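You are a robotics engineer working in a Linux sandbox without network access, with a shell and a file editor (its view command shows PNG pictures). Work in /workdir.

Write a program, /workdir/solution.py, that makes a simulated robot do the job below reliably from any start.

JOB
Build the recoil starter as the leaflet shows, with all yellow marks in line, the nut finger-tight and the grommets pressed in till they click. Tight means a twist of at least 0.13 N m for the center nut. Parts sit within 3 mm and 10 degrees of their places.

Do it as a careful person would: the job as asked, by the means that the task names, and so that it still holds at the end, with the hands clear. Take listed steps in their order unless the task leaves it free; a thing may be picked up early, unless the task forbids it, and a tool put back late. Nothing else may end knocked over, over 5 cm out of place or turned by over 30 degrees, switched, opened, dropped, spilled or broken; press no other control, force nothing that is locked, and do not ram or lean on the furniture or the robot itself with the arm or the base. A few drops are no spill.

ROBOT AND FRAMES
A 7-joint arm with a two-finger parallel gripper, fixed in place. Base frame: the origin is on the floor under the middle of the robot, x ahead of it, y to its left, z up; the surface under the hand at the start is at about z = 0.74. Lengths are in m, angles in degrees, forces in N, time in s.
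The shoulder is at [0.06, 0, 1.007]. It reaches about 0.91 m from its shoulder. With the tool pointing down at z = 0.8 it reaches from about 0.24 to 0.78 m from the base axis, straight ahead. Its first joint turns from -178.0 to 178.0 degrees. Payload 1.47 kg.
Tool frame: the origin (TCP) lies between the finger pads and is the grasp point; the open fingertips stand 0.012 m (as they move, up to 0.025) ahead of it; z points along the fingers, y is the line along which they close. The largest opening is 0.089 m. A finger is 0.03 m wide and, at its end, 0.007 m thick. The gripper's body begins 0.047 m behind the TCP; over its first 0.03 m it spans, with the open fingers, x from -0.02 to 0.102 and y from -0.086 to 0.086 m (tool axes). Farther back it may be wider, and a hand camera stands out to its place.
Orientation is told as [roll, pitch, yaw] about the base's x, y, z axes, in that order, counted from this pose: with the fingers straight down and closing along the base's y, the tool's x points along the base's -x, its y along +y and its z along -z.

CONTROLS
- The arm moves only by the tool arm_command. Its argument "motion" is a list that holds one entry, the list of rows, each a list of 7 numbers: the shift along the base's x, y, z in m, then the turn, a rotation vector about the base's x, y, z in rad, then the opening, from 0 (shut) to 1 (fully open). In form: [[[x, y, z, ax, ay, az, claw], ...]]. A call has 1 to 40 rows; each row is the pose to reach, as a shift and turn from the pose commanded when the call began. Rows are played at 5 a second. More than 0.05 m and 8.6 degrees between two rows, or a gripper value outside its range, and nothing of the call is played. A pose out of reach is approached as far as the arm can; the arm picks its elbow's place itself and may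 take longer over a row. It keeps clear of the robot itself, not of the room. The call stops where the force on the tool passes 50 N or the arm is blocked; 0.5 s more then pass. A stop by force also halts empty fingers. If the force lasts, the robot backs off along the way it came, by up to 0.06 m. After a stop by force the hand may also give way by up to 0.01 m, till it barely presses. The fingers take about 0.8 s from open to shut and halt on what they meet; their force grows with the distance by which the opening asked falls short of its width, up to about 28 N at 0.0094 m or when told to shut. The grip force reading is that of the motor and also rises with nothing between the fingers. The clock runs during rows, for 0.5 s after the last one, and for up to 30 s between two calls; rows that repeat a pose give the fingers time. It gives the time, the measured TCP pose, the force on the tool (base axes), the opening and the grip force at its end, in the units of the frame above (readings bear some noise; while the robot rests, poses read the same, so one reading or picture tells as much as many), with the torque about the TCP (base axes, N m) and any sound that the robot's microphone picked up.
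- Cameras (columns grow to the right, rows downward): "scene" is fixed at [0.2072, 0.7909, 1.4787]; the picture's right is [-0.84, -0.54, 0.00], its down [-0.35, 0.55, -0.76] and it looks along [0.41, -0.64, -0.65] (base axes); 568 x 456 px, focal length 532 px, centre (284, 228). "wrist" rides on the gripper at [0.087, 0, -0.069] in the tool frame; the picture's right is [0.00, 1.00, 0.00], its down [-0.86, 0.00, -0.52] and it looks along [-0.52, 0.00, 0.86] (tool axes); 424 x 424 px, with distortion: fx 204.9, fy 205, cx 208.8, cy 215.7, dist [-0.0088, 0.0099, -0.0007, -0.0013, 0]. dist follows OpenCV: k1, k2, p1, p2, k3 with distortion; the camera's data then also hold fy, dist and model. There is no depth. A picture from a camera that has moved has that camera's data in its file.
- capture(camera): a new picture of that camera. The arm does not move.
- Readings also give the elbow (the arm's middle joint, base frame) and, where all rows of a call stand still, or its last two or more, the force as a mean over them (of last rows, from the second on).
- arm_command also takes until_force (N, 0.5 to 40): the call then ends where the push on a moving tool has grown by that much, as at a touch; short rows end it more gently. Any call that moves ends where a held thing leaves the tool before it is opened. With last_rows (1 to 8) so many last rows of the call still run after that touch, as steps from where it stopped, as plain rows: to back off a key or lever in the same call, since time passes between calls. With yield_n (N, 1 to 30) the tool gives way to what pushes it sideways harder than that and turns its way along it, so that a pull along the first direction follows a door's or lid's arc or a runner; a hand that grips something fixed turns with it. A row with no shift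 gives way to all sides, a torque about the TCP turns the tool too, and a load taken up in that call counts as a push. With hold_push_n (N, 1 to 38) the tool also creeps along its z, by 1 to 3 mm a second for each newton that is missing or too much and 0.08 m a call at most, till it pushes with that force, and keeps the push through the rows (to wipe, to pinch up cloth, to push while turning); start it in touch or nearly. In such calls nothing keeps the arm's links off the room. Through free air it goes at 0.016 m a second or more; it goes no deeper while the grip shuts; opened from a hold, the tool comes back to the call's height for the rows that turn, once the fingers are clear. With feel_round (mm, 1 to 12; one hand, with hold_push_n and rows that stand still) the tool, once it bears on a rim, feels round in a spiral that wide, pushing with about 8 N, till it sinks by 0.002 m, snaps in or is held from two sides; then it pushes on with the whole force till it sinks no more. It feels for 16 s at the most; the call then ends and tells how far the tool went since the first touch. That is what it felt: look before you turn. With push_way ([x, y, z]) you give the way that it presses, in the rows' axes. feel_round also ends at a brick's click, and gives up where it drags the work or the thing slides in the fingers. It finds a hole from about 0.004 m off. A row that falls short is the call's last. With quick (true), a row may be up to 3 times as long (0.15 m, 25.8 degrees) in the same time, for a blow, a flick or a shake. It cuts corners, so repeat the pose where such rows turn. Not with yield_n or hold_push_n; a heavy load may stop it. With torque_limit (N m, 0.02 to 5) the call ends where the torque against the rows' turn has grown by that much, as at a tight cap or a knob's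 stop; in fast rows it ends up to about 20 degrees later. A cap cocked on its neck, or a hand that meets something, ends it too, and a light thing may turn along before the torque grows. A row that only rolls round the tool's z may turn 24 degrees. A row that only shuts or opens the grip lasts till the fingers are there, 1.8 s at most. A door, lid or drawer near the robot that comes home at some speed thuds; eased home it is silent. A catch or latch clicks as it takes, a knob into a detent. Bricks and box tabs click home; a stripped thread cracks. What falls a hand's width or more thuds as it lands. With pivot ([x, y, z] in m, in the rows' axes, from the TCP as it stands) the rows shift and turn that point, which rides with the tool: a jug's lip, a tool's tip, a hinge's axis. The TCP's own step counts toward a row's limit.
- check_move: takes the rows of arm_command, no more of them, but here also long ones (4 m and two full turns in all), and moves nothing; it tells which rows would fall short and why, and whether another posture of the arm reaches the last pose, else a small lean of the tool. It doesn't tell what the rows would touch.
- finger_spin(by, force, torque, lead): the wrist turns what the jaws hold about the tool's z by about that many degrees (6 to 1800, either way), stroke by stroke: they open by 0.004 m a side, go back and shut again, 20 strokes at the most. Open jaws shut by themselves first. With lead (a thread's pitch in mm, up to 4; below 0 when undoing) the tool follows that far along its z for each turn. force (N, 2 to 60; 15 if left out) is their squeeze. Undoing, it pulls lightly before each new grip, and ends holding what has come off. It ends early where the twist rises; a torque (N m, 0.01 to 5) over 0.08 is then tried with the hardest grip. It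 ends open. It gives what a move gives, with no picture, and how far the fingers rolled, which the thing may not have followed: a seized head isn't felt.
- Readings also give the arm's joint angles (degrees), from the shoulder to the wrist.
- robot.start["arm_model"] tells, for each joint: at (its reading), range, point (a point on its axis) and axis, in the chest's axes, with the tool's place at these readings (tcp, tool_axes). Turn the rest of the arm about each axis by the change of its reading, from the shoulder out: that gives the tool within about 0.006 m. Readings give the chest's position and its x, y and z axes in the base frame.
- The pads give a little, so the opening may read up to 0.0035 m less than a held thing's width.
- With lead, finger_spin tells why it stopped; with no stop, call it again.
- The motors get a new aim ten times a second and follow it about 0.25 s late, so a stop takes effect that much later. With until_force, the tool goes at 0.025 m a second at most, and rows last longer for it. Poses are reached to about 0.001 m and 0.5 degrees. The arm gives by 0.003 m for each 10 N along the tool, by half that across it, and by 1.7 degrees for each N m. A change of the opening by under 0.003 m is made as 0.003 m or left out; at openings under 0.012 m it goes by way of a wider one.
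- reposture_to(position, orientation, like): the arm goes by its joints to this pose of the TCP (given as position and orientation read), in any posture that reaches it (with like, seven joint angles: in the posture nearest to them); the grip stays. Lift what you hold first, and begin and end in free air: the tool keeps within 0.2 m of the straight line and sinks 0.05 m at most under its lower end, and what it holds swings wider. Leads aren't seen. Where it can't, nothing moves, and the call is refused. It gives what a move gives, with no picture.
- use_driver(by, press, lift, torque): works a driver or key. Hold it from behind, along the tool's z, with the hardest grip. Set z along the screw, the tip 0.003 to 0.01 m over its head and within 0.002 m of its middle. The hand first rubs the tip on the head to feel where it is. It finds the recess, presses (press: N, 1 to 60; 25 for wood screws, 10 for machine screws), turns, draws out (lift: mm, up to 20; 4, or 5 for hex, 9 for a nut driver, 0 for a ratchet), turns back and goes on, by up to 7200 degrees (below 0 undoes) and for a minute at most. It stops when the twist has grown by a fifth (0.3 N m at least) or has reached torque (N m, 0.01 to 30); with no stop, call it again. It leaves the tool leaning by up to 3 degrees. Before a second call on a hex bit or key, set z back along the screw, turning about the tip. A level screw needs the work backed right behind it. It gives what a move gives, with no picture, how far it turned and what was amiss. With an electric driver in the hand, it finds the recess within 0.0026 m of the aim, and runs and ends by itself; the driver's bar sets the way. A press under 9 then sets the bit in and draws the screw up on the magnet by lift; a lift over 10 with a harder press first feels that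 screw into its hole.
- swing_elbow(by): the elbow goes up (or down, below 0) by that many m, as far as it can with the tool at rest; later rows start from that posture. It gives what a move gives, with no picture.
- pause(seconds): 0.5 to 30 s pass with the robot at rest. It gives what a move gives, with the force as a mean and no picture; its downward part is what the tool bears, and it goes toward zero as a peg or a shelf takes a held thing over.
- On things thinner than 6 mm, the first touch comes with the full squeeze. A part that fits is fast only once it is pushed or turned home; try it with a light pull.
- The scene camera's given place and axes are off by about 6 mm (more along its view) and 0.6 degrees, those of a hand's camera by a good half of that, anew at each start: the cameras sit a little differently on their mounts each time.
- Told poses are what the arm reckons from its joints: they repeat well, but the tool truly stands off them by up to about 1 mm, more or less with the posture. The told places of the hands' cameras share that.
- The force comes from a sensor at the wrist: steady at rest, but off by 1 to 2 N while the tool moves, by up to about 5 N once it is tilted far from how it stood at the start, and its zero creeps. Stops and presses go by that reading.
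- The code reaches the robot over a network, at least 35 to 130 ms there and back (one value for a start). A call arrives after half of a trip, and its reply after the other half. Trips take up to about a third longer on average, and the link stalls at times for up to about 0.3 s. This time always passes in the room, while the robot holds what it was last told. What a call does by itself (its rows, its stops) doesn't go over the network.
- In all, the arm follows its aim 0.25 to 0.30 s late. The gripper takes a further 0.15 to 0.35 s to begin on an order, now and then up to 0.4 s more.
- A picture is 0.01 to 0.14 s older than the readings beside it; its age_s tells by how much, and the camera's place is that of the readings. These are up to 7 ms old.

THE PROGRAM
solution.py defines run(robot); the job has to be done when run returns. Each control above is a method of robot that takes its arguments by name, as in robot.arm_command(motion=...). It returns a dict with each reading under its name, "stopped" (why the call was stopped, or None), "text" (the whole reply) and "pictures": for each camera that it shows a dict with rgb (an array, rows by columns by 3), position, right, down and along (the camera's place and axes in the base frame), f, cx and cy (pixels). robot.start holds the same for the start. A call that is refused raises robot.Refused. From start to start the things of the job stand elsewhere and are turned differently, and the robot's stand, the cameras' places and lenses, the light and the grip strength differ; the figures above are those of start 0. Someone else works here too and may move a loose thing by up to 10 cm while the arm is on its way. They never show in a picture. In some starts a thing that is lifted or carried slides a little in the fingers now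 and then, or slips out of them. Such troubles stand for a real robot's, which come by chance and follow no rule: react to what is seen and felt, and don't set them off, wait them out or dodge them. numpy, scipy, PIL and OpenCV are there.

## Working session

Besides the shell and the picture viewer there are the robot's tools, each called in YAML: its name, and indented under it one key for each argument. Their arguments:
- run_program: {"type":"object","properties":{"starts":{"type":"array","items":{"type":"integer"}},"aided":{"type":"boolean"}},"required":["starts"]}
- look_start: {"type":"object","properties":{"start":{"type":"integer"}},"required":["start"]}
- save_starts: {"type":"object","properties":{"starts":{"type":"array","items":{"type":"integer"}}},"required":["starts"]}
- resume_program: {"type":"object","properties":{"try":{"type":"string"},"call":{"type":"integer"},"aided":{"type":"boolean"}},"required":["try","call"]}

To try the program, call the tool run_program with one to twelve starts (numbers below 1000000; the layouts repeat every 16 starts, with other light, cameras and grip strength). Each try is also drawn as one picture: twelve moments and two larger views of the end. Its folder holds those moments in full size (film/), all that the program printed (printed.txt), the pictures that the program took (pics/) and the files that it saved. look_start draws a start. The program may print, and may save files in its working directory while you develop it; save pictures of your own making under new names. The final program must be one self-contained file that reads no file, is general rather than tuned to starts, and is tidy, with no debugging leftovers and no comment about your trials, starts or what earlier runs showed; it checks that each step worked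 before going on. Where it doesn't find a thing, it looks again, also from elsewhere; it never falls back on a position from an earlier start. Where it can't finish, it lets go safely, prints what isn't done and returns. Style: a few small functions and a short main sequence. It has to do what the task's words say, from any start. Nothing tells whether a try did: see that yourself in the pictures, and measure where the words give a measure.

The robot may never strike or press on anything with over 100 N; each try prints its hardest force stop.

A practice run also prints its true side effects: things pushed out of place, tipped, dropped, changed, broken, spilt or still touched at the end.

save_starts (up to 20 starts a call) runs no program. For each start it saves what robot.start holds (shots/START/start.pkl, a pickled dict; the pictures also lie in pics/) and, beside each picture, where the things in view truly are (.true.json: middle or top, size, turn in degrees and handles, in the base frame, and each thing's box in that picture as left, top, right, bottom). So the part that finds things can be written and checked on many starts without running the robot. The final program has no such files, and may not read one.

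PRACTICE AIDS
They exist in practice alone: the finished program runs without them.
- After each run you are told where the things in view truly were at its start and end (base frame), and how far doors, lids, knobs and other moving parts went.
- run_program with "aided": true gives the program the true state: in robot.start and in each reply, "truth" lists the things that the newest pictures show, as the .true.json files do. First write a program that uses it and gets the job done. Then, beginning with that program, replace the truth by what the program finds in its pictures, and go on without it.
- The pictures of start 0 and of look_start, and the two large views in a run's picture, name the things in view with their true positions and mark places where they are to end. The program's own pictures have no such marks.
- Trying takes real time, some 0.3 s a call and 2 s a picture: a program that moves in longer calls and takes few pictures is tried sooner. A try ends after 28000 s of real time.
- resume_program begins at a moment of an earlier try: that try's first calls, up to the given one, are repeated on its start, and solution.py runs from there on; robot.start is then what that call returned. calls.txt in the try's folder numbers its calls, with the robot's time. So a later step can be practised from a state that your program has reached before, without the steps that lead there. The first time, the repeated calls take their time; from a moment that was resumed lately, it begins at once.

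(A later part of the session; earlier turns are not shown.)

View /tmp/m0.png

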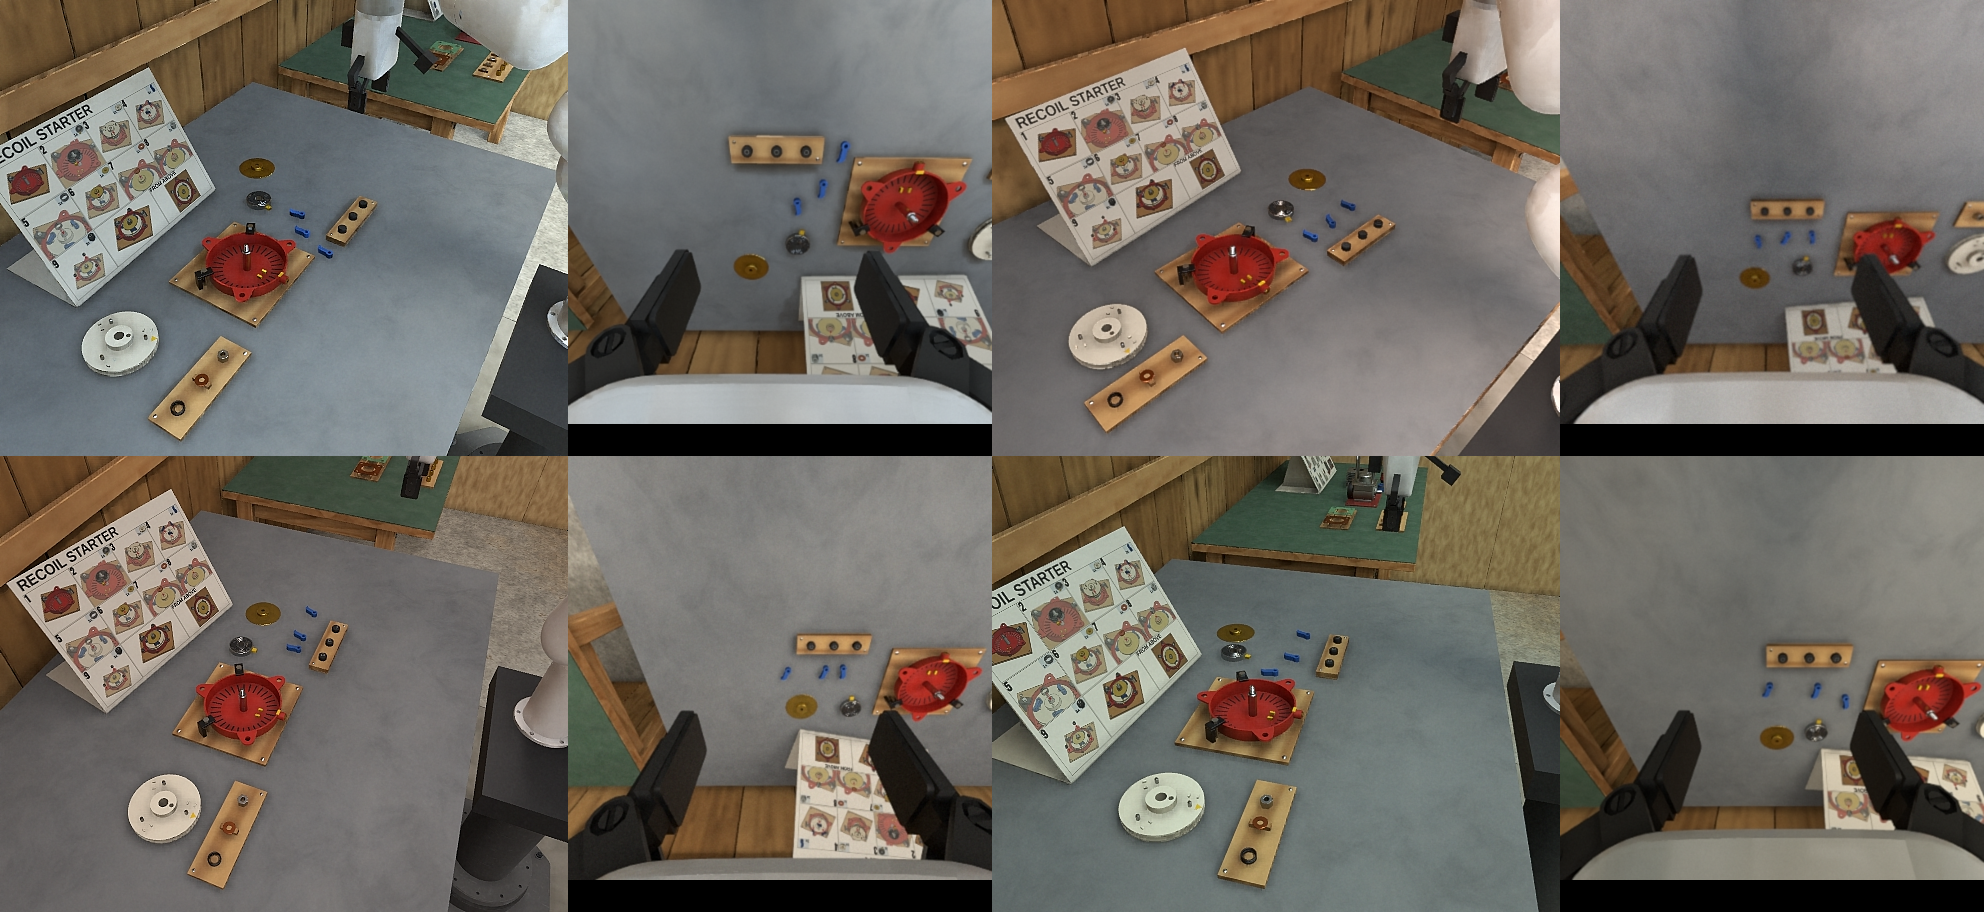

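View /tmp/m1.png

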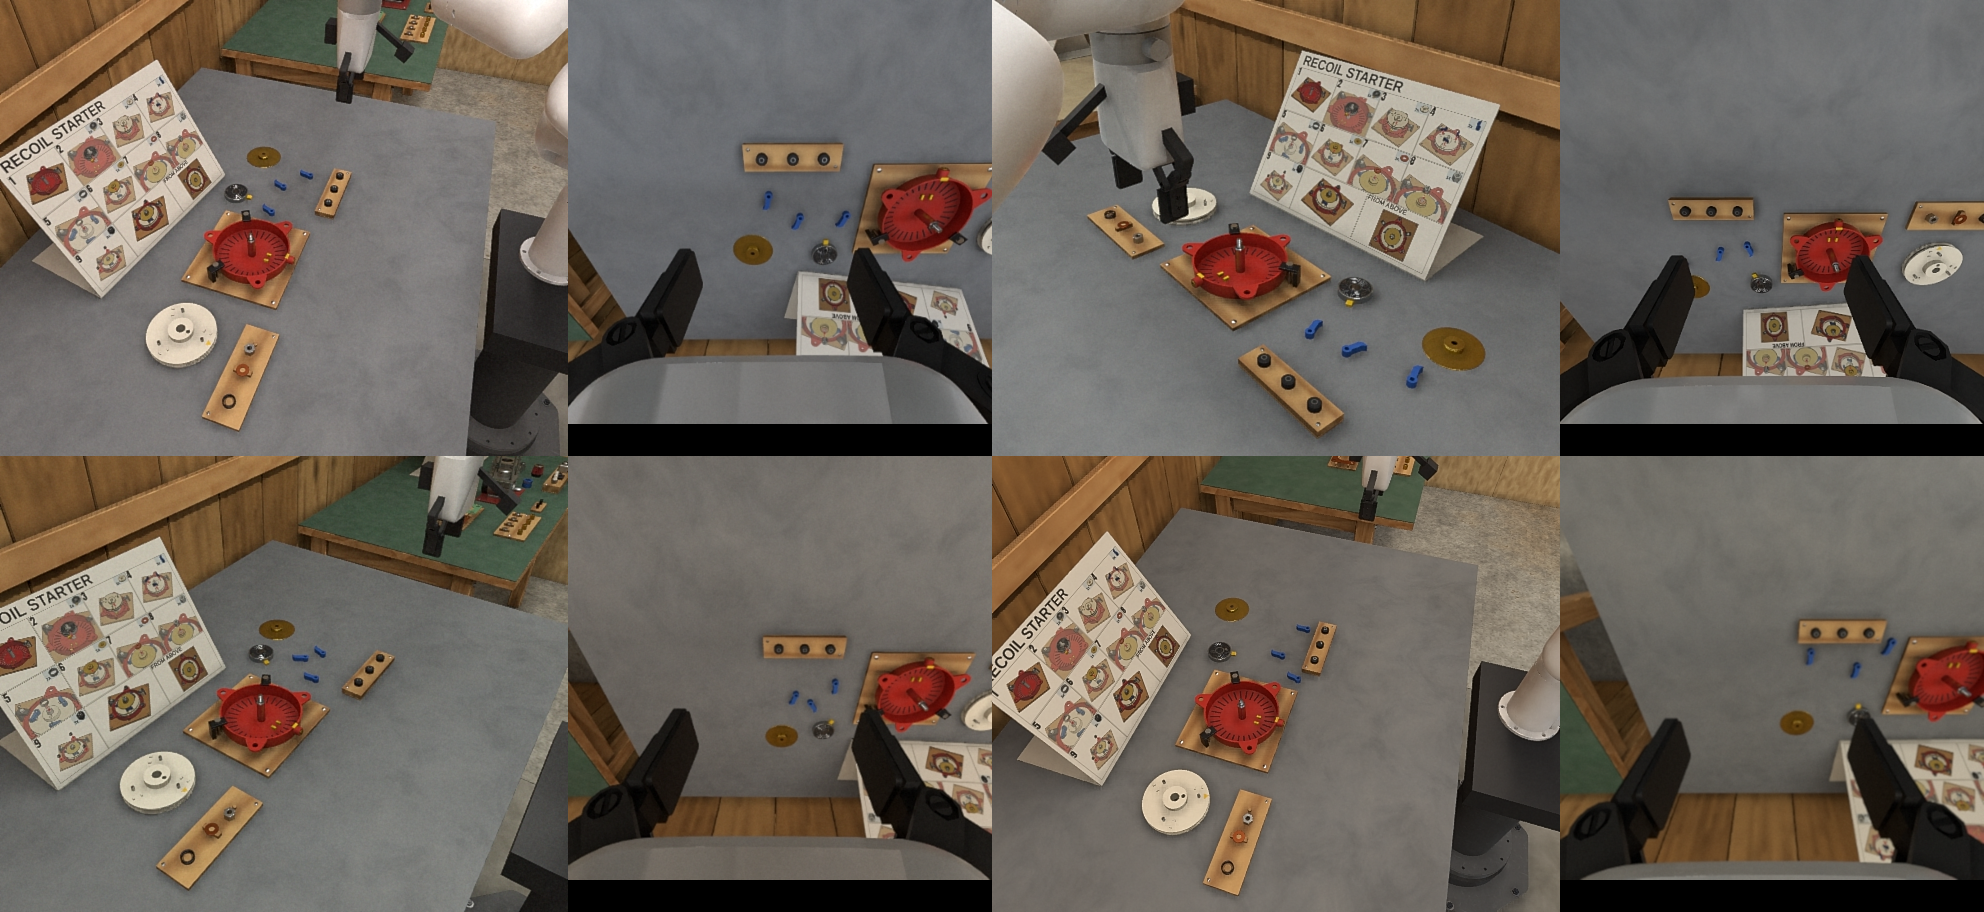

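View /tmp/m2.png

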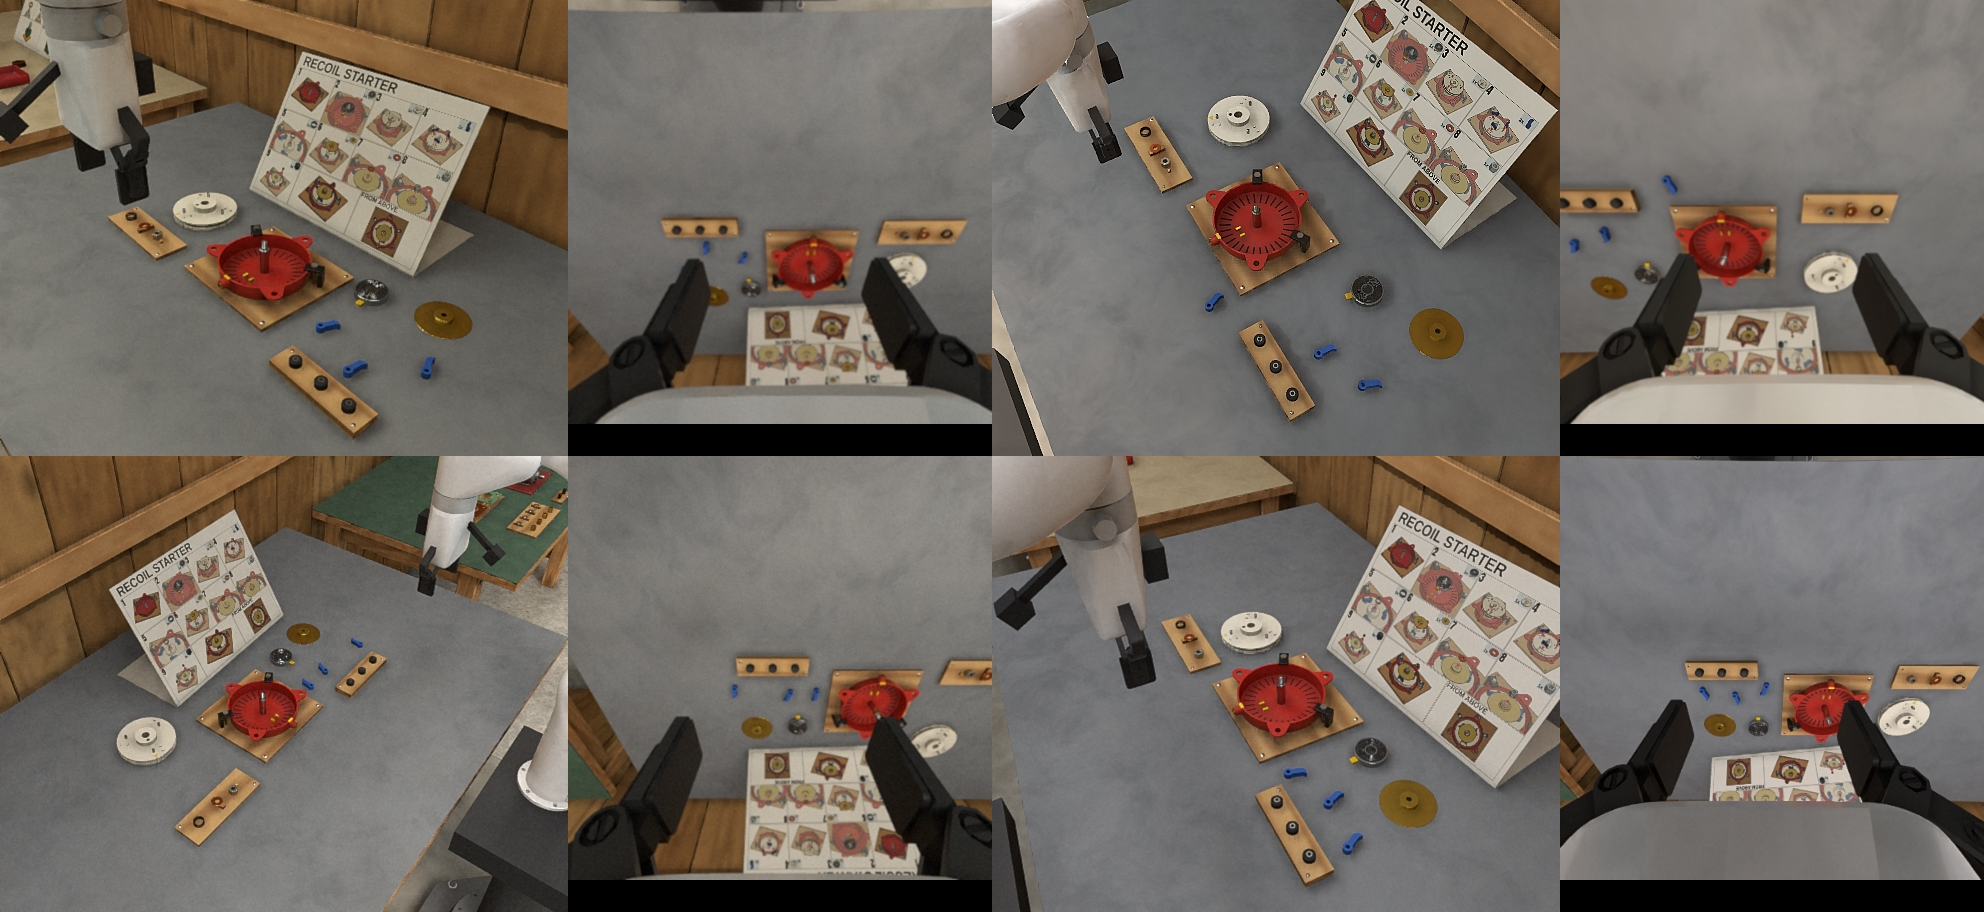

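View /tmp/m3.png

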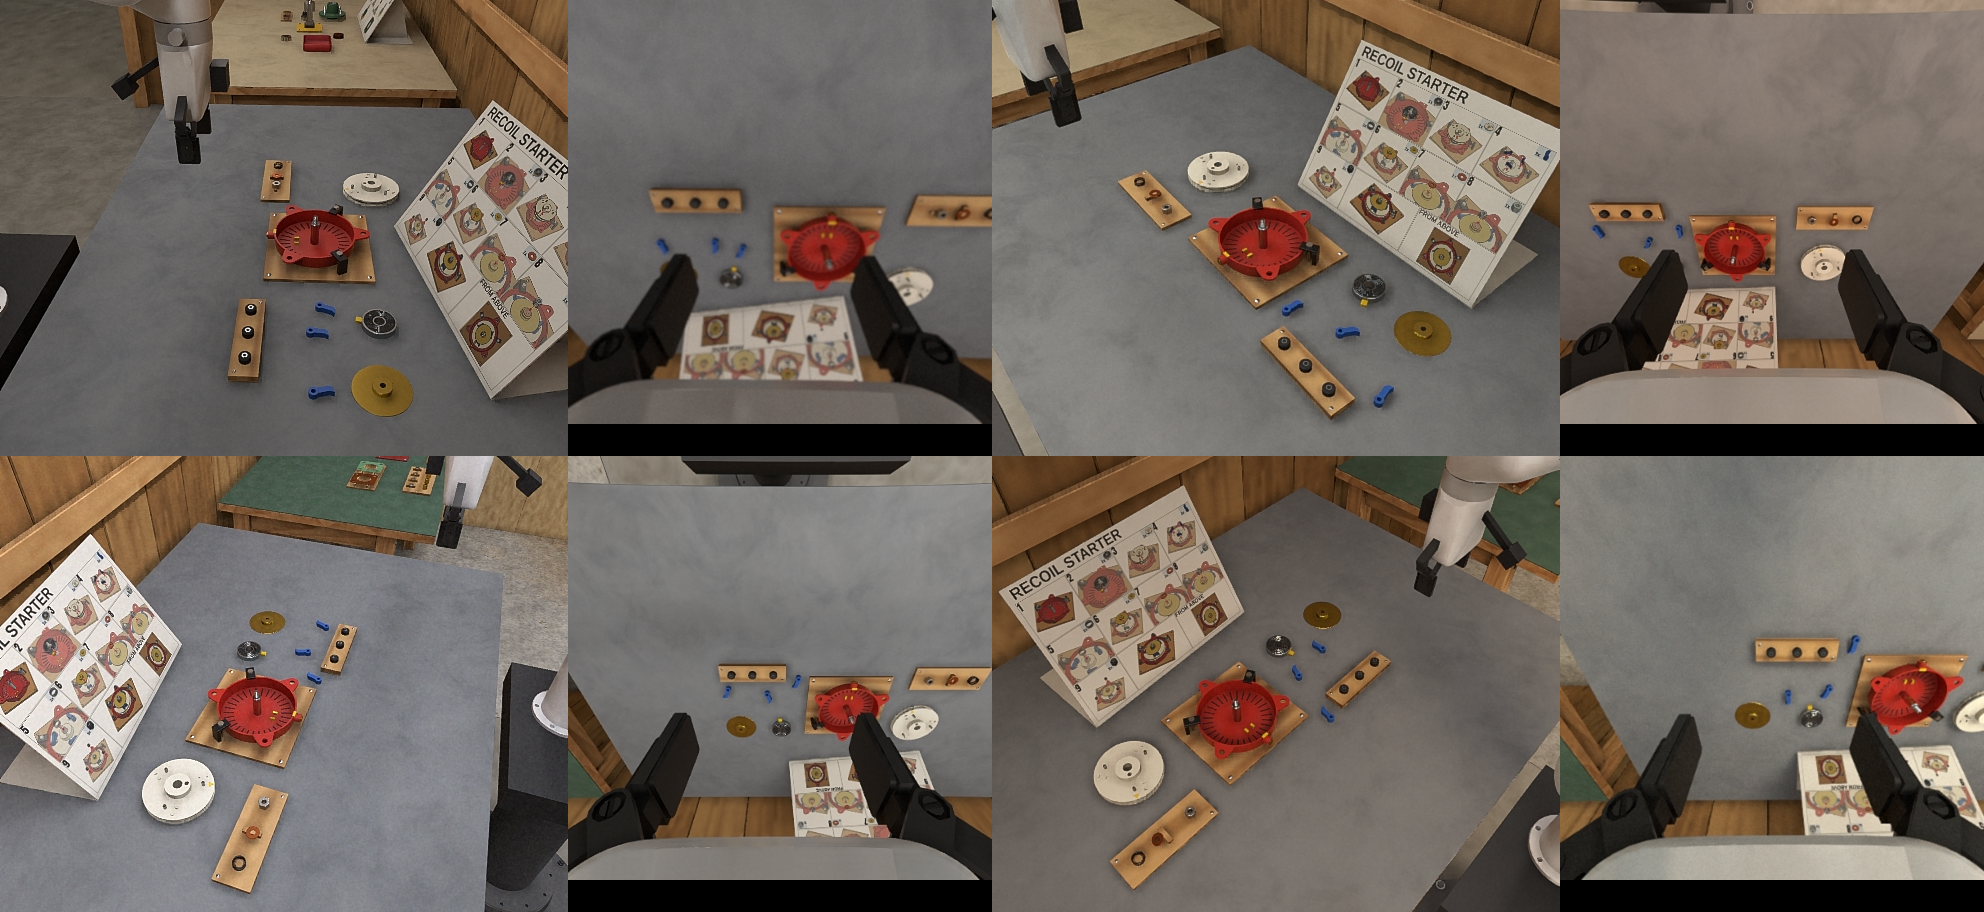

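```bash
cd /workdir; python3 -c "
import json,pickle
for i in range(16):
    t={}
    a=json.load(open(f'shots/{i}/pics/000_scene.true.json'))['things']
    print(i,' | '.join(f\"{x['name'].split()[-1]} {x['centre'][0]:.3f} {x['centre'][1]:.3f} {x['foot_top_z'][0]:.3f} {x['yaw']:.0f}\" for x in a))
    print('   ',set(tuple(x['size']) for x in a), pickle.load(open(f'shots/{i}/start.pkl','rb'))['joint angles'])
"
```

```text
0 cassette 0.740 0.005 0.740 -104 | pulley 0.721 0.455 0.740 -55 | pawl 0.539 0.072 0.740 -95 | pawl 0.609 0.044 0.740 -89 | pawl 0.648 -0.002 0.740 -78 | spring 0.557 0.500 0.748 -97 | retainer 0.826 -0.108 0.740 -121 | washer 0.555 0.445 0.756 -90 | nut 0.555 0.390 0.748 -90 | grommet 0.535 0.005 0.746 -90 | grommet 0.535 -0.045 0.746 -90 | grommet 0.535 -0.095 0.746 -90
    {(0.022, 0.022, 0.009), (0.056, 0.065, 0.02), (0.019, 0.019, 0.019), (0.124, 0.124, 0.025), (0.088, 0.088, 0.011), (0.022, 0.022, 0.002), (0.017, 0.02, 0.012), (0.015, 0.036, 0.01)} [-109.2, -46.5, 74.3, 102.1, 44.4, 92.7, 141.2]
1 cassette 0.712 0.004 0.740 -106 | pulley 0.673 0.443 0.740 -87 | pawl 0.616 0.020 0.740 -78 | pawl 0.619 -0.045 0.740 -111 | pawl 0.629 -0.113 0.740 -77 | spring 0.555 0.500 0.748 -90 | retainer 0.765 -0.128 0.740 -86 | washer 0.555 0.445 0.756 -90 | nut 0.555 0.390 0.748 -85 | grommet 0.535 0.005 0.746 -90 | grommet 0.535 -0.045 0.746 -90 | grommet 0.535 -0.095 0.746 -90
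    {(0.022, 0.022, 0.009), (0.056, 0.065, 0.02), (0.019, 0.019, 0.019), (0.124, 0.124, 0.025), (0.088, 0.088, 0.011), (0.022, 0.022, 0.002), (0.017, 0.02, 0.012), (0.015, 0.036, 0.01)} [-96.7, -55.5, 49.4, 119.1, 39.6, 101.0, 125.8]
2 cassette 0.718 0.029 0.740 -86 | pulley 0.678 0.448 0.740 -89 | pawl 0.609 -0.010 0.740 -81 | pawl 0.611 -0.055 0.740 -105 | pawl 0.615 -0.147 0.740 -112 | spring 0.555 0.500 0.748 -90 | retainer 0.725 -0.103 0.740 -100 | washer 0.555 0.445 0.756 -90 | nut 0.555 0.390 0.748 -90 | grommet 0.535 0.005 0.746 -90 | grommet 0.535 -0.045 0.746 -90 | grommet 0.535 -0.095 0.746 -90
    {(0.022, 0.022, 0.009), (0.056, 0.065, 0.02), (0.019, 0.019, 0.019), (0.124, 0.124, 0.025), (0.088, 0.088, 0.011), (0.022, 0.022, 0.002), (0.017, 0.02, 0.012), (0.015, 0.036, 0.01)} [-46.4, -14.2, 19.4, 108.1, 4.7, 85.3, 152.1]
3 cassette 0.740 -0.005 0.740 -96 | pulley 0.707 0.442 0.740 -85 | pawl 0.650 0.050 0.740 -74 | pawl 0.621 -0.019 0.740 -98 | pawl 0.618 -0.123 0.740 -107 | spring 0.555 0.500 0.748 -90 | retainer 0.773 -0.101 0.740 -84 | washer 0.555 0.445 0.756 -90 | nut 0.558 0.402 0.748 -85 | grommet 0.535 0.005 0.746 -90 | grommet 0.535 -0.045 0.746 -90 | grommet 0.535 -0.095 0.746 -90
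    {(0.022, 0.022, 0.009), (0.056, 0.065, 0.02), (0.019, 0.019, 0.019), (0.124, 0.124, 0.025), (0.088, 0.088, 0.011), (0.022, 0.022, 0.002), (0.017, 0.02, 0.012), (0.015, 0.036, 0.01)} [-43.3, -15.7, 23.5, 121.6, 6.5, 73.0, 157.5]
4 cassette 0.744 0.033 0.740 -90 | pulley 0.687 0.413 0.740 -95 | pawl 0.659 0.060 0.740 -111 | pawl 0.664 -0.030 0.740 -108 | pawl 0.617 -0.088 0.740 -98 | spring 0.555 0.500 0.748 -90 | retainer 0.743 -0.125 0.740 -90 | washer 0.555 0.445 0.756 -90 | nut 0.560 0.404 0.748 -91 | grommet 0.535 0.005 0.746 -90 | grommet 0.535 -0.045 0.746 -90 | grommet 0.535 -0.095 0.746 -90
    {(0.022, 0.022, 0.009), (0.056, 0.065, 0.02), (0.019, 0.019, 0.019), (0.124, 0.124, 0.025), (0.088, 0.088, 0.011), (0.022, 0.022, 0.002), (0.017, 0.02, 0.012), (0.015, 0.036, 0.01)} [-112.2, -48.8, 75.9, 106.7, 46.8, 89.3, 136.2]
5 cassette 0.748 0.043 0.740 -61 | pulley 0.687 0.446 0.740 -82 | pawl 0.639 0.021 0.740 -67 | pawl 0.655 -0.047 0.740 -103 | pawl 0.680 -0.135 0.740 -65 | spring 0.555 0.500 0.748 -90 | retainer 0.770 -0.132 0.740 -93 | washer 0.555 0.445 0.756 -90 | nut 0.555 0.390 0.748 -90 | grommet 0.535 0.005 0.746 -90 | grommet 0.535 -0.045 0.746 -90 | grommet 0.535 -0.095 0.746 -90
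    {(0.022, 0.022, 0.009), (0.056, 0.065, 0.02), (0.019, 0.019, 0.019), (0.124, 0.124, 0.025), (0.088, 0.088, 0.011), (0.022, 0.022, 0.002), (0.017, 0.02, 0.012), (0.015, 0.036, 0.01)} [84.4, -43.8, -54.8, 124.5, -34.5, 85.3, -138.1]
6 cassette 0.766 0.025 0.740 -123 | pulley 0.698 0.418 0.740 -82 | pawl 0.689 -0.013 0.740 -56 | pawl 0.633 0.032 0.740 -83 | pawl 0.666 -0.058 0.740 -106 | spring 0.555 0.500 0.748 -90 | retainer 0.802 -0.085 0.740 -100 | washer 0.555 0.445 0.756 -90 | nut 0.551 0.407 0.748 -86 | grommet 0.535 0.005 0.746 -90 | grommet 0.535 -0.045 0.746 -90 | grommet 0.535 -0.095 0.746 -90
    {(0.022, 0.022, 0.009), (0.056, 0.065, 0.02), (0.019, 0.019, 0.019), (0.124, 0.124, 0.025), (0.088, 0.088, 0.011), (0.022, 0.022, 0.002), (0.017, 0.02, 0.012), (0.015, 0.036, 0.01)} [-42.1, -16.2, 24.2, 118.1, 6.8, 76.8, 159.8]
7 cassette 0.751 0.039 0.740 -77 | pulley 0.692 0.415 0.740 -64 | pawl 0.568 0.059 0.740 -101 | pawl 0.624 0.004 0.740 -91 | pawl 0.591 -0.097 0.740 -88 | spring 0.555 0.500 0.748 -90 | retainer 0.785 -0.111 0.740 -94 | washer 0.555 0.445 0.756 -90 | nut 0.551 0.409 0.748 -94 | grommet 0.535 0.005 0.746 -90 | grommet 0.535 -0.045 0.746 -90 | grommet 0.535 -0.095 0.746 -90
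    {(0.022, 0.022, 0.009), (0.056, 0.065, 0.02), (0.019, 0.019, 0.019), (0.124, 0.124, 0.025), (0.088, 0.088, 0.011), (0.022, 0.022, 0.002), (0.017, 0.02, 0.012), (0.015, 0.036, 0.01)} [-24.2, -2.9, 1.1, 105.1, 0.1, 77.8, 156.8]
8 cassette 0.735 0.049 0.740 -82 | pulley 0.681 0.435 0.740 -104 | pawl 0.630 0.038 0.740 -113 | pawl 0.597 -0.047 0.740 -95 | pawl 0.676 -0.112 0.740 -61 | spring 0.555 0.500 0.748 -90 | retainer 0.780 -0.062 0.740 -123 | washer 0.554 0.447 0.756 -88 | nut 0.558 0.407 0.748 -96 | grommet 0.535 0.005 0.746 -90 | grommet 0.535 -0.045 0.746 -90 | grommet 0.535 -0.095 0.746 -90
    {(0.022, 0.022, 0.009), (0.056, 0.065, 0.02), (0.019, 0.019, 0.019), (0.124, 0.124, 0.025), (0.088, 0.088, 0.011), (0.022, 0.022, 0.002), (0.017, 0.02, 0.012), (0.015, 0.036, 0.01)} [65.9, -35.1, -32.8, 128.9, -18.3, 82.1, -139.3]
9 cassette 0.731 -0.004 0.740 -104 | pulley 0.730 0.437 0.740 -122 | pawl 0.504 0.108 0.740 -65 | pawl 0.617 -0.059 0.740 -92 | pawl 0.648 -0.139 0.740 -110 | spring 0.555 0.500 0.748 -90 | retainer 0.792 -0.124 0.740 -105 | washer 0.554 0.448 0.756 -88 | nut 0.557 0.408 0.748 -88 | grommet 0.535 0.005 0.746 -90 | grommet 0.535 -0.045 0.746 -90 | grommet 0.535 -0.095 0.746 -90
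    {(0.022, 0.022, 0.009), (0.056, 0.065, 0.02), (0.019, 0.019, 0.019), (0.124, 0.124, 0.025), (0.088, 0.088, 0.011), (0.022, 0.022, 0.002), (0.017, 0.02, 0.012), (0.015, 0.036, 0.01)} [35.0, 1.3, 2.4, 105.5, -0.1, 73.3, -142.5]
10 cassette 0.720 0.022 0.740 -87 | pulley 0.787 0.414 0.740 -113 | pawl 0.618 0.060 0.740 -93 | pawl 0.621 -0.007 0.740 -110 | pawl 0.608 -0.140 0.740 -92 | spring 0.555 0.500 0.748 -90 | retainer 0.740 -0.092 0.740 -93 | washer 0.557 0.445 0.756 -90 | nut 0.552 0.404 0.748 -95 | grommet 0.535 0.005 0.746 -90 | grommet 0.535 -0.045 0.746 -90 | grommet 0.535 -0.095 0.746 -90
    {(0.022, 0.022, 0.009), (0.056, 0.065, 0.02), (0.019, 0.019, 0.019), (0.124, 0.124, 0.025), (0.088, 0.088, 0.011), (0.022, 0.022, 0.002), (0.017, 0.02, 0.012), (0.015, 0.036, 0.01)} [67.8, -49.7, -44.6, 120.6, -32.8, 98.1, -150.0]
11 cassette 0.714 0.031 0.740 -89 | pulley 0.679 0.415 0.740 -97 | pawl 0.590 0.050 0.740 -107 | pawl 0.618 -0.021 0.740 -70 | pawl 0.603 -0.098 0.740 -63 | spring 0.555 0.500 0.748 -90 | retainer 0.718 -0.075 0.740 -75 | washer 0.555 0.445 0.756 -90 | nut 0.555 0.390 0.748 -90 | grommet 0.535 0.005 0.746 -90 | grommet 0.535 -0.045 0.746 -90 | grommet 0.535 -0.095 0.746 -90
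    {(0.022, 0.022, 0.009), (0.056, 0.065, 0.02), (0.019, 0.019, 0.019), (0.124, 0.124, 0.025), (0.088, 0.088, 0.011), (0.022, 0.022, 0.002), (0.017, 0.02, 0.012), (0.015, 0.036, 0.01)} [71.3, -44.1, -40.9, 125.6, -27.1, 90.6, -140.9]
12 cassette 0.738 -0.004 0.740 -107 | pulley 0.768 0.408 0.740 -78 | pawl 0.658 0.024 0.740 -111 | pawl 0.643 -0.030 0.740 -94 | pawl 0.647 -0.141 0.740 -75 | spring 0.555 0.500 0.748 -90 | retainer 0.734 -0.130 0.740 -101 | washer 0.555 0.445 0.756 -90 | nut 0.556 0.406 0.748 -86 | grommet 0.535 0.005 0.746 -90 | grommet 0.535 -0.045 0.746 -90 | grommet 0.535 -0.095 0.746 -90
    {(0.022, 0.022, 0.009), (0.056, 0.065, 0.02), (0.019, 0.019, 0.019), (0.124, 0.124, 0.025), (0.088, 0.088, 0.011), (0.022, 0.022, 0.002), (0.017, 0.02, 0.012), (0.015, 0.036, 0.01)} [56.9, -18.1, -37.6, 123.8, -11.6, 71.3, -155.5]
13 cassette 0.717 0.013 0.740 -57 | pulley 0.703 0.439 0.740 -73 | pawl 0.594 0.061 0.740 -89 | pawl 0.631 -0.029 0.740 -117 | pawl 0.595 -0.143 0.740 -74 | spring 0.555 0.500 0.748 -90 | retainer 0.725 -0.099 0.740 -78 | washer 0.559 0.443 0.756 -94 | nut 0.555 0.390 0.748 -90 | grommet 0.535 0.005 0.746 -90 | grommet 0.535 -0.045 0.746 -90 | grommet 0.535 -0.095 0.746 -90
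    {(0.022, 0.022, 0.009), (0.056, 0.065, 0.02), (0.019, 0.019, 0.019), (0.124, 0.124, 0.025), (0.088, 0.088, 0.011), (0.022, 0.022, 0.002), (0.017, 0.02, 0.012), (0.015, 0.036, 0.01)} [41.4, -10.1, 0.4, 106.5, 0.1, 83.7, -138.2]
14 cassette 0.721 0.026 0.740 -82 | pulley 0.707 0.409 0.740 -64 | pawl 0.611 -0.008 0.740 -70 | pawl 0.563 0.064 0.740 -105 | pawl 0.595 -0.116 0.740 -108 | spring 0.555 0.500 0.748 -90 | retainer 0.727 -0.091 0.740 -127 | washer 0.553 0.447 0.756 -97 | nut 0.555 0.390 0.748 -90 | grommet 0.535 0.005 0.746 -90 | grommet 0.535 -0.045 0.746 -90 | grommet 0.535 -0.095 0.746 -90
    {(0.022, 0.022, 0.009), (0.056, 0.065, 0.02), (0.019, 0.019, 0.019), (0.124, 0.124, 0.025), (0.088, 0.088, 0.011), (0.022, 0.022, 0.002), (0.017, 0.02, 0.012), (0.015, 0.036, 0.01)} [76.0, -54.8, -40.3, 121.6, -32.9, 103.3, -138.5]
15 cassette 0.712 0.003 0.740 -79 | pulley 0.698 0.415 0.740 -112 | pawl 0.524 0.068 0.740 -96 | pawl 0.639 0.031 0.740 -110 | pawl 0.655 -0.055 0.740 -85 | spring 0.555 0.500 0.748 -90 | retainer 0.717 -0.140 0.740 -87 | washer 0.558 0.458 0.748 -94 | nut 0.555 0.390 0.748 -90 | grommet 0.535 0.005 0.746 -90 | grommet 0.535 -0.045 0.746 -90 | grommet 0.535 -0.095 0.746 -90
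    {(0.022, 0.022, 0.009), (0.056, 0.065, 0.02), (0.019, 0.019, 0.019), (0.124, 0.124, 0.025), (0.088, 0.088, 0.011), (0.022, 0.022, 0.002), (0.017, 0.02, 0.012), (0.015, 0.036, 0.01)} [-41.8, -16.3, 24.5, 119.1, 6.9, 75.8, 160.1]
```

```bash
cd /workdir; python3 -c "
from PIL import Image
import pickle
s=pickle.load(open('shots/5/start.pkl','rb'))
a=Image.fromarray(s['pictures']['scene']['rgb']).crop((250,40,520,290)).resize((1350,1250),Image.LANCZOS);a.save('/tmp/a.png')
import numpy as np
def ray(p,u,v):
    d=p['along']+p['right']*(u-p['cx'])/p['f']+p['down']*(v-p['cy'])/p['f'];return p['position'],d/np.linalg.norm(d)
s=pickle.load(open('shots/0/start.pkl','rb'))
p=s['pictures']['scene']
for uv in [(78,305),(215,188),(246,270),(168,280),(256,326),(314,258)]:
    o,d=ray(p,*uv);print(uv,o+d*(0.74-o[2])/d[2])
o,d=ray(p,149,68)
for z in (0.9,0.95,1.0,1.05): print(o+d*(z-o[2])/d[2])
"; cat shots/15/pics/000_scene.true.json
```

```text
(78, 305) [0.87057265 0.45087994 0.74      ]
(215, 188) [0.88299214 0.03297481 0.74      ]
(246, 270) [0.66474672 0.21285768 0.74      ]
(168, 280) [0.77482004 0.3151277  0.74      ]
(256, 326) [0.56928122 0.31571958 0.74      ]
(314, 258) [0.56983891 0.11216987 0.74      ]
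[ 1.20166605 -0.12078768  0.9       ]
[ 1.11574364 -0.04201736  0.95      ]
[1.02982122 0.03675296 1.        ]
[0.9438988  0.11552328 1.05      ]
{"time_s": 0.0, "things": [{"name": "spring cassette", "centre": [0.712, 0.003, 0.75], "size": [0.056, 0.065, 0.02], "yaw": -79.0, "tilt": 0, "foot_top_z": [0.74, 0.76], "box": [274, 179, 303, 202]}, {"name": "rope pulley", "centre": [0.698, 0.415, 0.752], "size": [0.124, 0.124, 0.025], "yaw": -112.0, "tilt": 0, "foot_top_z": [0.74, 0.765], "box": [102, 285, 173, 349]}, {"name": "starter pawl", "centre": [0.524, 0.068, 0.745], "size": [0.015, 0.036, 0.01], "yaw": -96.0, "tilt": 0, "foot_top_z": [0.74, 0.751], "box": [329, 250, 343, 267]}, {"name": "starter pawl", "centre": [0.639, 0.031, 0.745], "size": [0.015, 0.036, 0.01], "yaw": -110.0, "tilt": 0, "foot_top_z": [0.74, 0.751], "box": [300, 209, 310, 225]}, {"name": "starter pawl", "centre": [0.655, -0.055, 0.745], "size": [0.015, 0.036, 0.01], "yaw": -85.0, "tilt": 0, "foot_top_z": [0.74, 0.751], "box": [320, 184, 334, 198]}, {"name": "friction spring", "centre": [0.555, 0.5, 0.752], "size": [0.022, 0.022, 0.009], "yaw": -90.0, "tilt": 0, "foot_top_z": [0.748, 0.757], "box": [139, 395, 154, 410]}, {"name": "pawl retainer", "centre": [0.717, -0.14, 0.745], "size": [0.088, 0.088, 0.011], "yaw": -87.0, "tilt": 0, "foot_top_z": [0.74, 0.751], "box": [311, 146, 349, 173]}, {"name": "copper washer", "centre": [0.558, 0.458, 0.753], "size": [0.022, 0.022, 0.002], "yaw": -94.0, "tilt": 23, "foot_top_z": [0.748, 0.759], "box": [160, 377, 172, 390]}, {"name": "center nut", "centre": [0.555, 0.39, 0.754], "size": [0.017, 0.02, 0.012], "yaw": -90.0, "tilt": 0, "foot_top_z": [0.748, 0.76], "box": [192, 350, 204, 363]}, {"name": "mounting grommet", "centre": [0.535, 0.005, 0.755], "size":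 [0.019, 0.019, 0.019], "yaw": -90.0, "tilt": 0, "foot_top_z": [0.746, 0.764], "box": [347, 228, 357, 238]}, {"name": "mounting grommet", "centre": [0.535, -0.045, 0.755], "size": [0.019, 0.019, 0.019], "yaw": -90.0, "tilt": 0, "foot_top_z": [0.746, 0.764], "box": [363, 214, 372, 224]}, {"name": "mounting grommet", "centre": [0.535, -0.095, 0.755], "size": [0.019, 0.019, 0.019], "yaw": -90.0, "tilt": 0, "foot_top_z": [0.746, 0.764], "box": [378, 201, 387, 211]}]}
```

View /tmp/a.png

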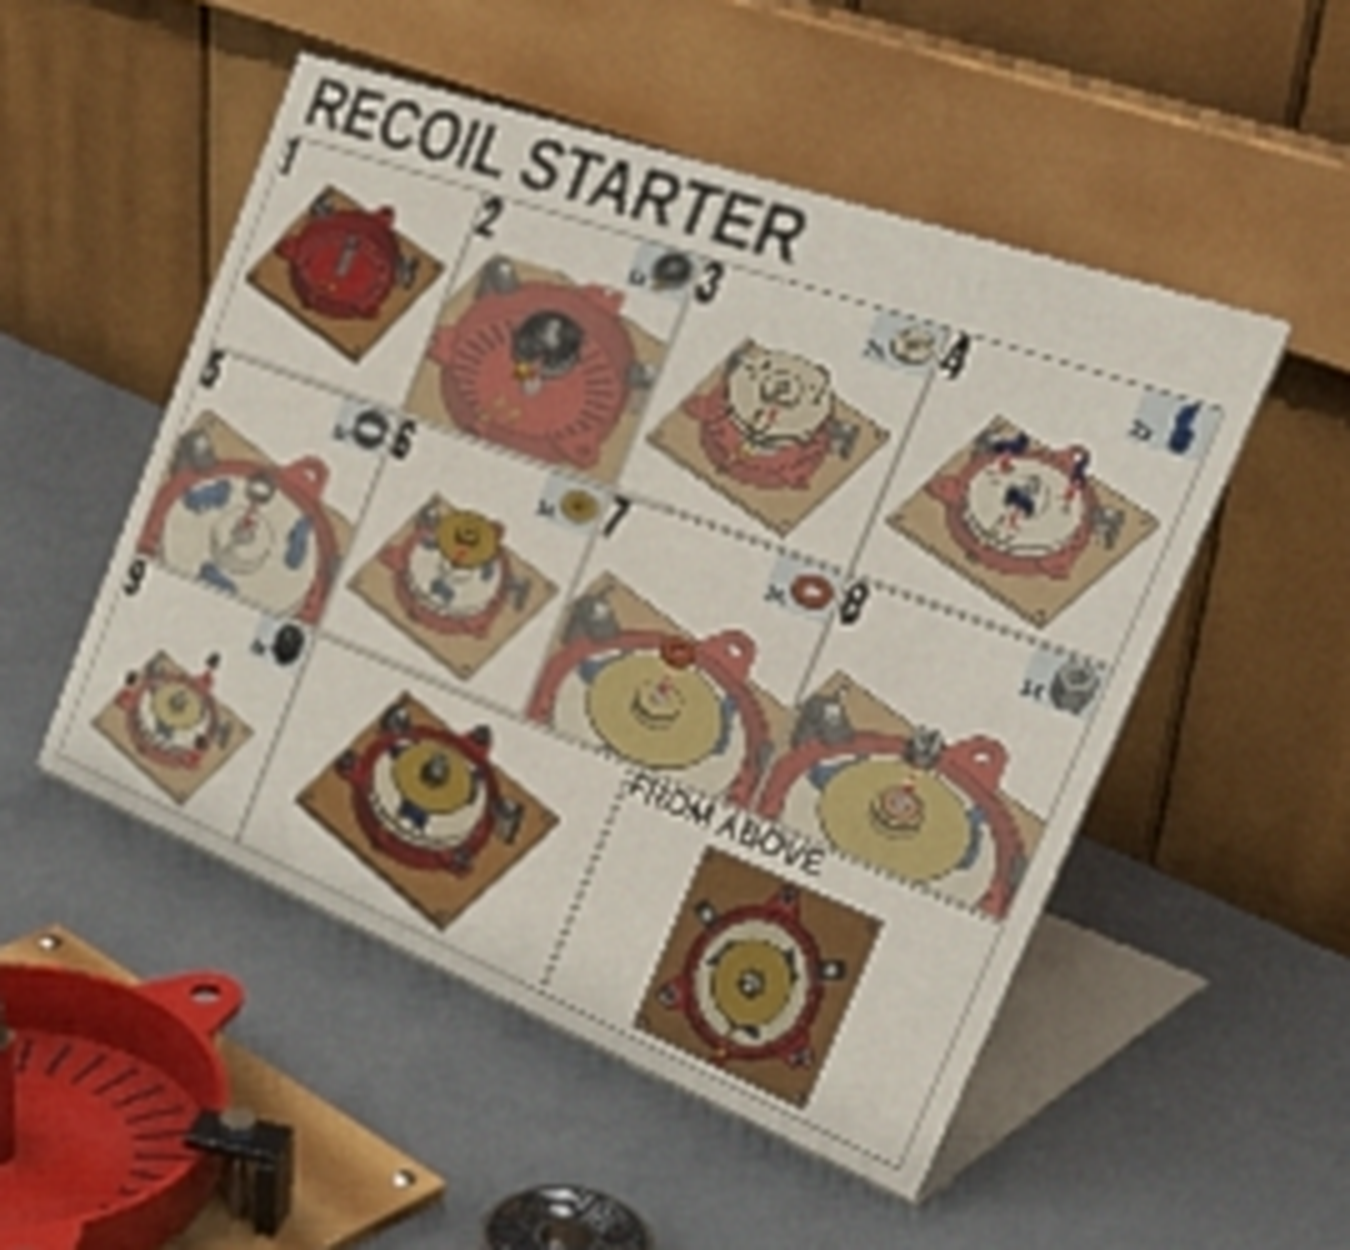

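```bash
cd /workdir; python3 -c "
import pickle,numpy as np
for i in range(16):
    s=pickle.load(open(f'shots/{i}/start.pkl','rb'));m=s['arm_model'];p=np.array(m['point'])
    w=s['pictures']['wrist']
    print(i,s['chest position'],s['chest axes'][0],p[0],np.linalg.norm(p[3]-p[1]).round(4),np.linalg.norm(p[4]-p[3]).round(4),s['grip_width'],w['cx'],w['cy'],w['dist'],s['pictures']['scene']['f'])
"
mkdir -p dev; cat > dev/base.py <<'EOF'
import numpy as np, cv2, pickle
from scipy.spatial.transform import Rotation as Rot
DOWN=np.diag([-1.,1.,-1.])
def rot_of(o): return Rot.from_euler('xyz',o,degrees=True).as_matrix()@DOWN
def rpy(R): return Rot.from_matrix(R@DOWN).as_euler('xyz',degrees=True)
def Rz(d): return Rot.from_euler('z',d,degrees=True).as_matrix()
def Ry(d): return Rot.from_euler('y',d,degrees=True).as_matrix()
def tool(yaw,tilt=0.):
    "yaw: direction in which the camera stands out; tilt leans the fingers that way"
    return Rz(yaw)@Ry(-tilt)@Rz(180)@DOWN
CAM=np.array([.087,0,-.069]); ALONG=np.array([-.5177,0,.8556])
class Arm:
    def __init__(s,robot):
        s.r=robot; s.take(robot.start); s.p=s.pos.copy(); s.R=s.rot.copy(); s.g=1.; s.shots=[]
    def take(s,rep):
        s.rep=rep; s.pos=np.array(rep['position']); s.rot=rot_of(rep['orientation']); return rep
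    def rows(s,p,R,g,step=.03,turn=8.):
        d=p-s.p; w=Rot.from_matrix(R@s.R.T).as_rotvec()
        n=max(1,int(np.ceil(np.linalg.norm(d)/step)),int(np.ceil(np.degrees(np.linalg.norm(w))/turn)))
        return [[*map(float,d*k/n),*map(float,w*k/n),float(g)] for k in range(1,n+1)]
    def go(s,p,R=None,g=None,step=.03,hold=1,**kw):
        p=np.array(p,float); R=s.R if R is None else R; g=s.g if g is None else g
        rows=s.rows(p,R,g,step); rows+= [rows[-1]]*hold
        rep=s.take(s.r.arm_command(motion=[rows],**kw)); s.g=g
        if rep['stopped']:
            print('stopped',rep['stopped']); s.p=s.pos.copy(); s.R=s.rot.copy()
        else: s.p=p; s.R=R
        return rep
    def repost(s,p,R,like=None):
        kw={} if like is None else dict(like=like)
        rep=s.take(s.r.reposture_to(position=list(map(float,p)),orientation=list(map(float,rpy(R))),**kw))
        s.p=np.array(p,float); s.R=R; return rep
    def snap(s,name,cam='wrist'):
        rep=s.r.capture(camera=cam); pic=rep['pictures'][cam]
        s.shots.append(dict(name=name,pic=pic,pos=s.pos,rot=s.rot,truth=rep.get('truth'),width=s.rep['grip_width'],joints=s.rep['joint angles']))
        return pic
    def look(s,name,target,dist,yaw,tilt,g=None):
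        R=tool(yaw,tilt); c=np.array(target)-R@ALONG*dist
        s.go(c-R@CAM,R,g); print(name,s.pos,np.round(s.p,4),s.rep['orientation'],s.rep['joint angles']); return s.snap(name)
    def save(s): pickle.dump(s.shots,open('shots.pkl','wb'))
EOF
cat dev/base.py > solution.py; cat >> solution.py <<'EOF'
def run(robot):
    a=Arm(robot)
    print(robot.start.keys())
    rep=a.repost([.5,.1,1.0],tool(10,0),like=[10,-10,0,100,0,80,0]); print(rep['text']); print(rep.keys())
    rep=robot.capture(camera='wrist'); print(rep['text'],rep.keys())
    a.look('over',[.65,.2,.74],.35,0,30)
    print(a.rep['text'],a.rep['pictures'].keys())
    a.look('hous',[.672,.213,.76],.19,0,30)
    a.look('hous2',[.672,.213,.76],.19,0,5)
    a.look('pul',[.70,.44,.76],.25,25,30)
    a.look('pul2',[.721,.455,.76],.17,25,35)
    a.look('tray',[.555,.445,.76],.16,25,30)
    a.look('over2',[.65,.1,.74],.30,0,30)
    a.look('cas',[.74,.005,.75],.15,0,30)
    a.look('ret',[.826,-.108,.75],.16,0,35)
    a.look('pawl',[.62,.03,.75],.15,0,30)
    a.look('grom',[.535,-.045,.75],.15,0,30)
    a.go([.55,.1,1.0],tool(0,0))
    rep=a.repost([.6,.24,1.0],tool(180,-20),like=[20,-10,0,100,0,80,-160]); print(rep['text'])
    for i,(x,z) in enumerate([(.99,.935),(.95,.865),(.905,.79)]):
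        for j,y in enumerate([.38,.24,.1][::(1 if i%2==0 else -1)]):
            a.look(f'leaf{i}{j}',[x,y,z+.01],.19,180,-25)
    a.save()
EOF
```

```text
0 [0.0, 0.0, 1.0071] [1.0, -0.0004, 0.0] [0.06 0.   0.  ] 0.2976 0.3512 0.0888 208.8 215.7 [-0.0088  0.0099 -0.0007 -0.0013  0.    ] 531.6
1 [0.0, -0.0001, 1.0071] [1.0, -0.0004, 0.0] [0.06 0.   0.  ] 0.2976 0.3511 0.0887 208.8 215.7 [-0.0088  0.0099 -0.0007 -0.0013  0.    ] 529.7
2 [0.0002, -0.0001, 1.007] [1.0, -0.0004, 0.0] [0.06 0.   0.  ] 0.2977 0.3511 0.0887 208.8 215.7 [-0.0088  0.0099 -0.0007 -0.0013  0.    ] 478.7
3 [0.0001, -0.0, 1.007] [1.0, -0.0004, 0.0] [0.06 0.   0.  ] 0.2977 0.3511 0.0888 208.8 215.7 [-0.0088  0.0099 -0.0007 -0.0013  0.    ] 537.4
4 [-0.0, -0.0001, 1.0071] [1.0, -0.0004, 0.0] [0.06 0.   0.  ] 0.2977 0.3511 0.0888 208.8 215.7 [-0.0088  0.0099 -0.0007 -0.0013  0.    ] 477.1
5 [0.0, 0.0001, 1.007] [1.0, -0.0004, 0.0] [0.06 0.   0.  ] 0.2977 0.3511 0.0887 208.8 215.7 [-0.0088  0.0099 -0.0007 -0.0013  0.    ] 611.6
6 [-0.0002, 0.0, 1.007] [1.0, -0.0004, 0.0] [0.06 0.   0.  ] 0.2977 0.3511 0.0888 208.8 215.7 [-0.0088  0.0099 -0.0007 -0.0013  0.    ] 517.8
7 [-0.0, -0.0001, 1.0069] [1.0, -0.0004, 0.0] [0.06 0.   0.  ] 0.2977 0.3511 0.0889 208.8 215.7 [-0.0088  0.0099 -0.0007 -0.0013  0.    ] 472.6
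8 [0.0001, 0.0, 1.007] [1.0, -0.0004, 0.0] [0.06 0.   0.  ] 0.2977 0.3512 0.0887 208.8 215.7 [-0.0088  0.0099 -0.0007 -0.0013  0.    ] 590.2
9 [0.0, 0.0, 1.007] [1.0, 0.0, 0.0] [0.06 0.   0.  ] 0.2977 0.3511 0.0888 208.8 215.7 [-0.0088  0.0099 -0.0007 -0.0013  0.    ] 601.8
10 [-0.0001, -0.0001, 1.007] [1.0, -0.0004, 0.0] [0.06 0.   0.  ] 0.2977 0.3511 0.0887 208.8 215.7 [-0.0088  0.0099 -0.0007 -0.0013  0.    ] 626.4
11 [0.0, 0.0001, 1.0071] [1.0, -0.0004, 0.0] [0.06 0.   0.  ] 0.2976 0.3512 0.0889 208.8 215.7 [-0.0088  0.0099 -0.0007 -0.0013  0.    ] 560.0
12 [0.0001, -0.0, 1.0069] [1.0, -0.0004, 0.0] [0.06 0.   0.  ] 0.2977 0.3512 0.0888 208.8 215.7 [-0.0088  0.0099 -0.0007 -0.0013  0.    ] 523.1
13 [-0.0001, -0.0001, 1.0068] [1.0, -0.0004, 0.0] [0.06 0.   0.  ] 0.2977 0.3511 0.0887 208.8 215.7 [-0.0088  0.0099 -0.0007 -0.0013  0.    ] 599.9
14 [-0.0, -0.0001, 1.0071] [1.0, -0.0004, 0.0] [0.06 0.   0.  ] 0.2976 0.3511 0.0889 208.8 215.7 [-0.0088  0.0099 -0.0007 -0.0013  0.    ] 497.8
15 [0.0002, -0.0001, 1.0071] [1.0, -0.0004, 0.0] [0.06 0.   0.  ] 0.2977 0.3512 0.0888 208.8 215.7 [-0.0088  0.0099 -0.0007 -0.0013  0.    ] 529.8
```

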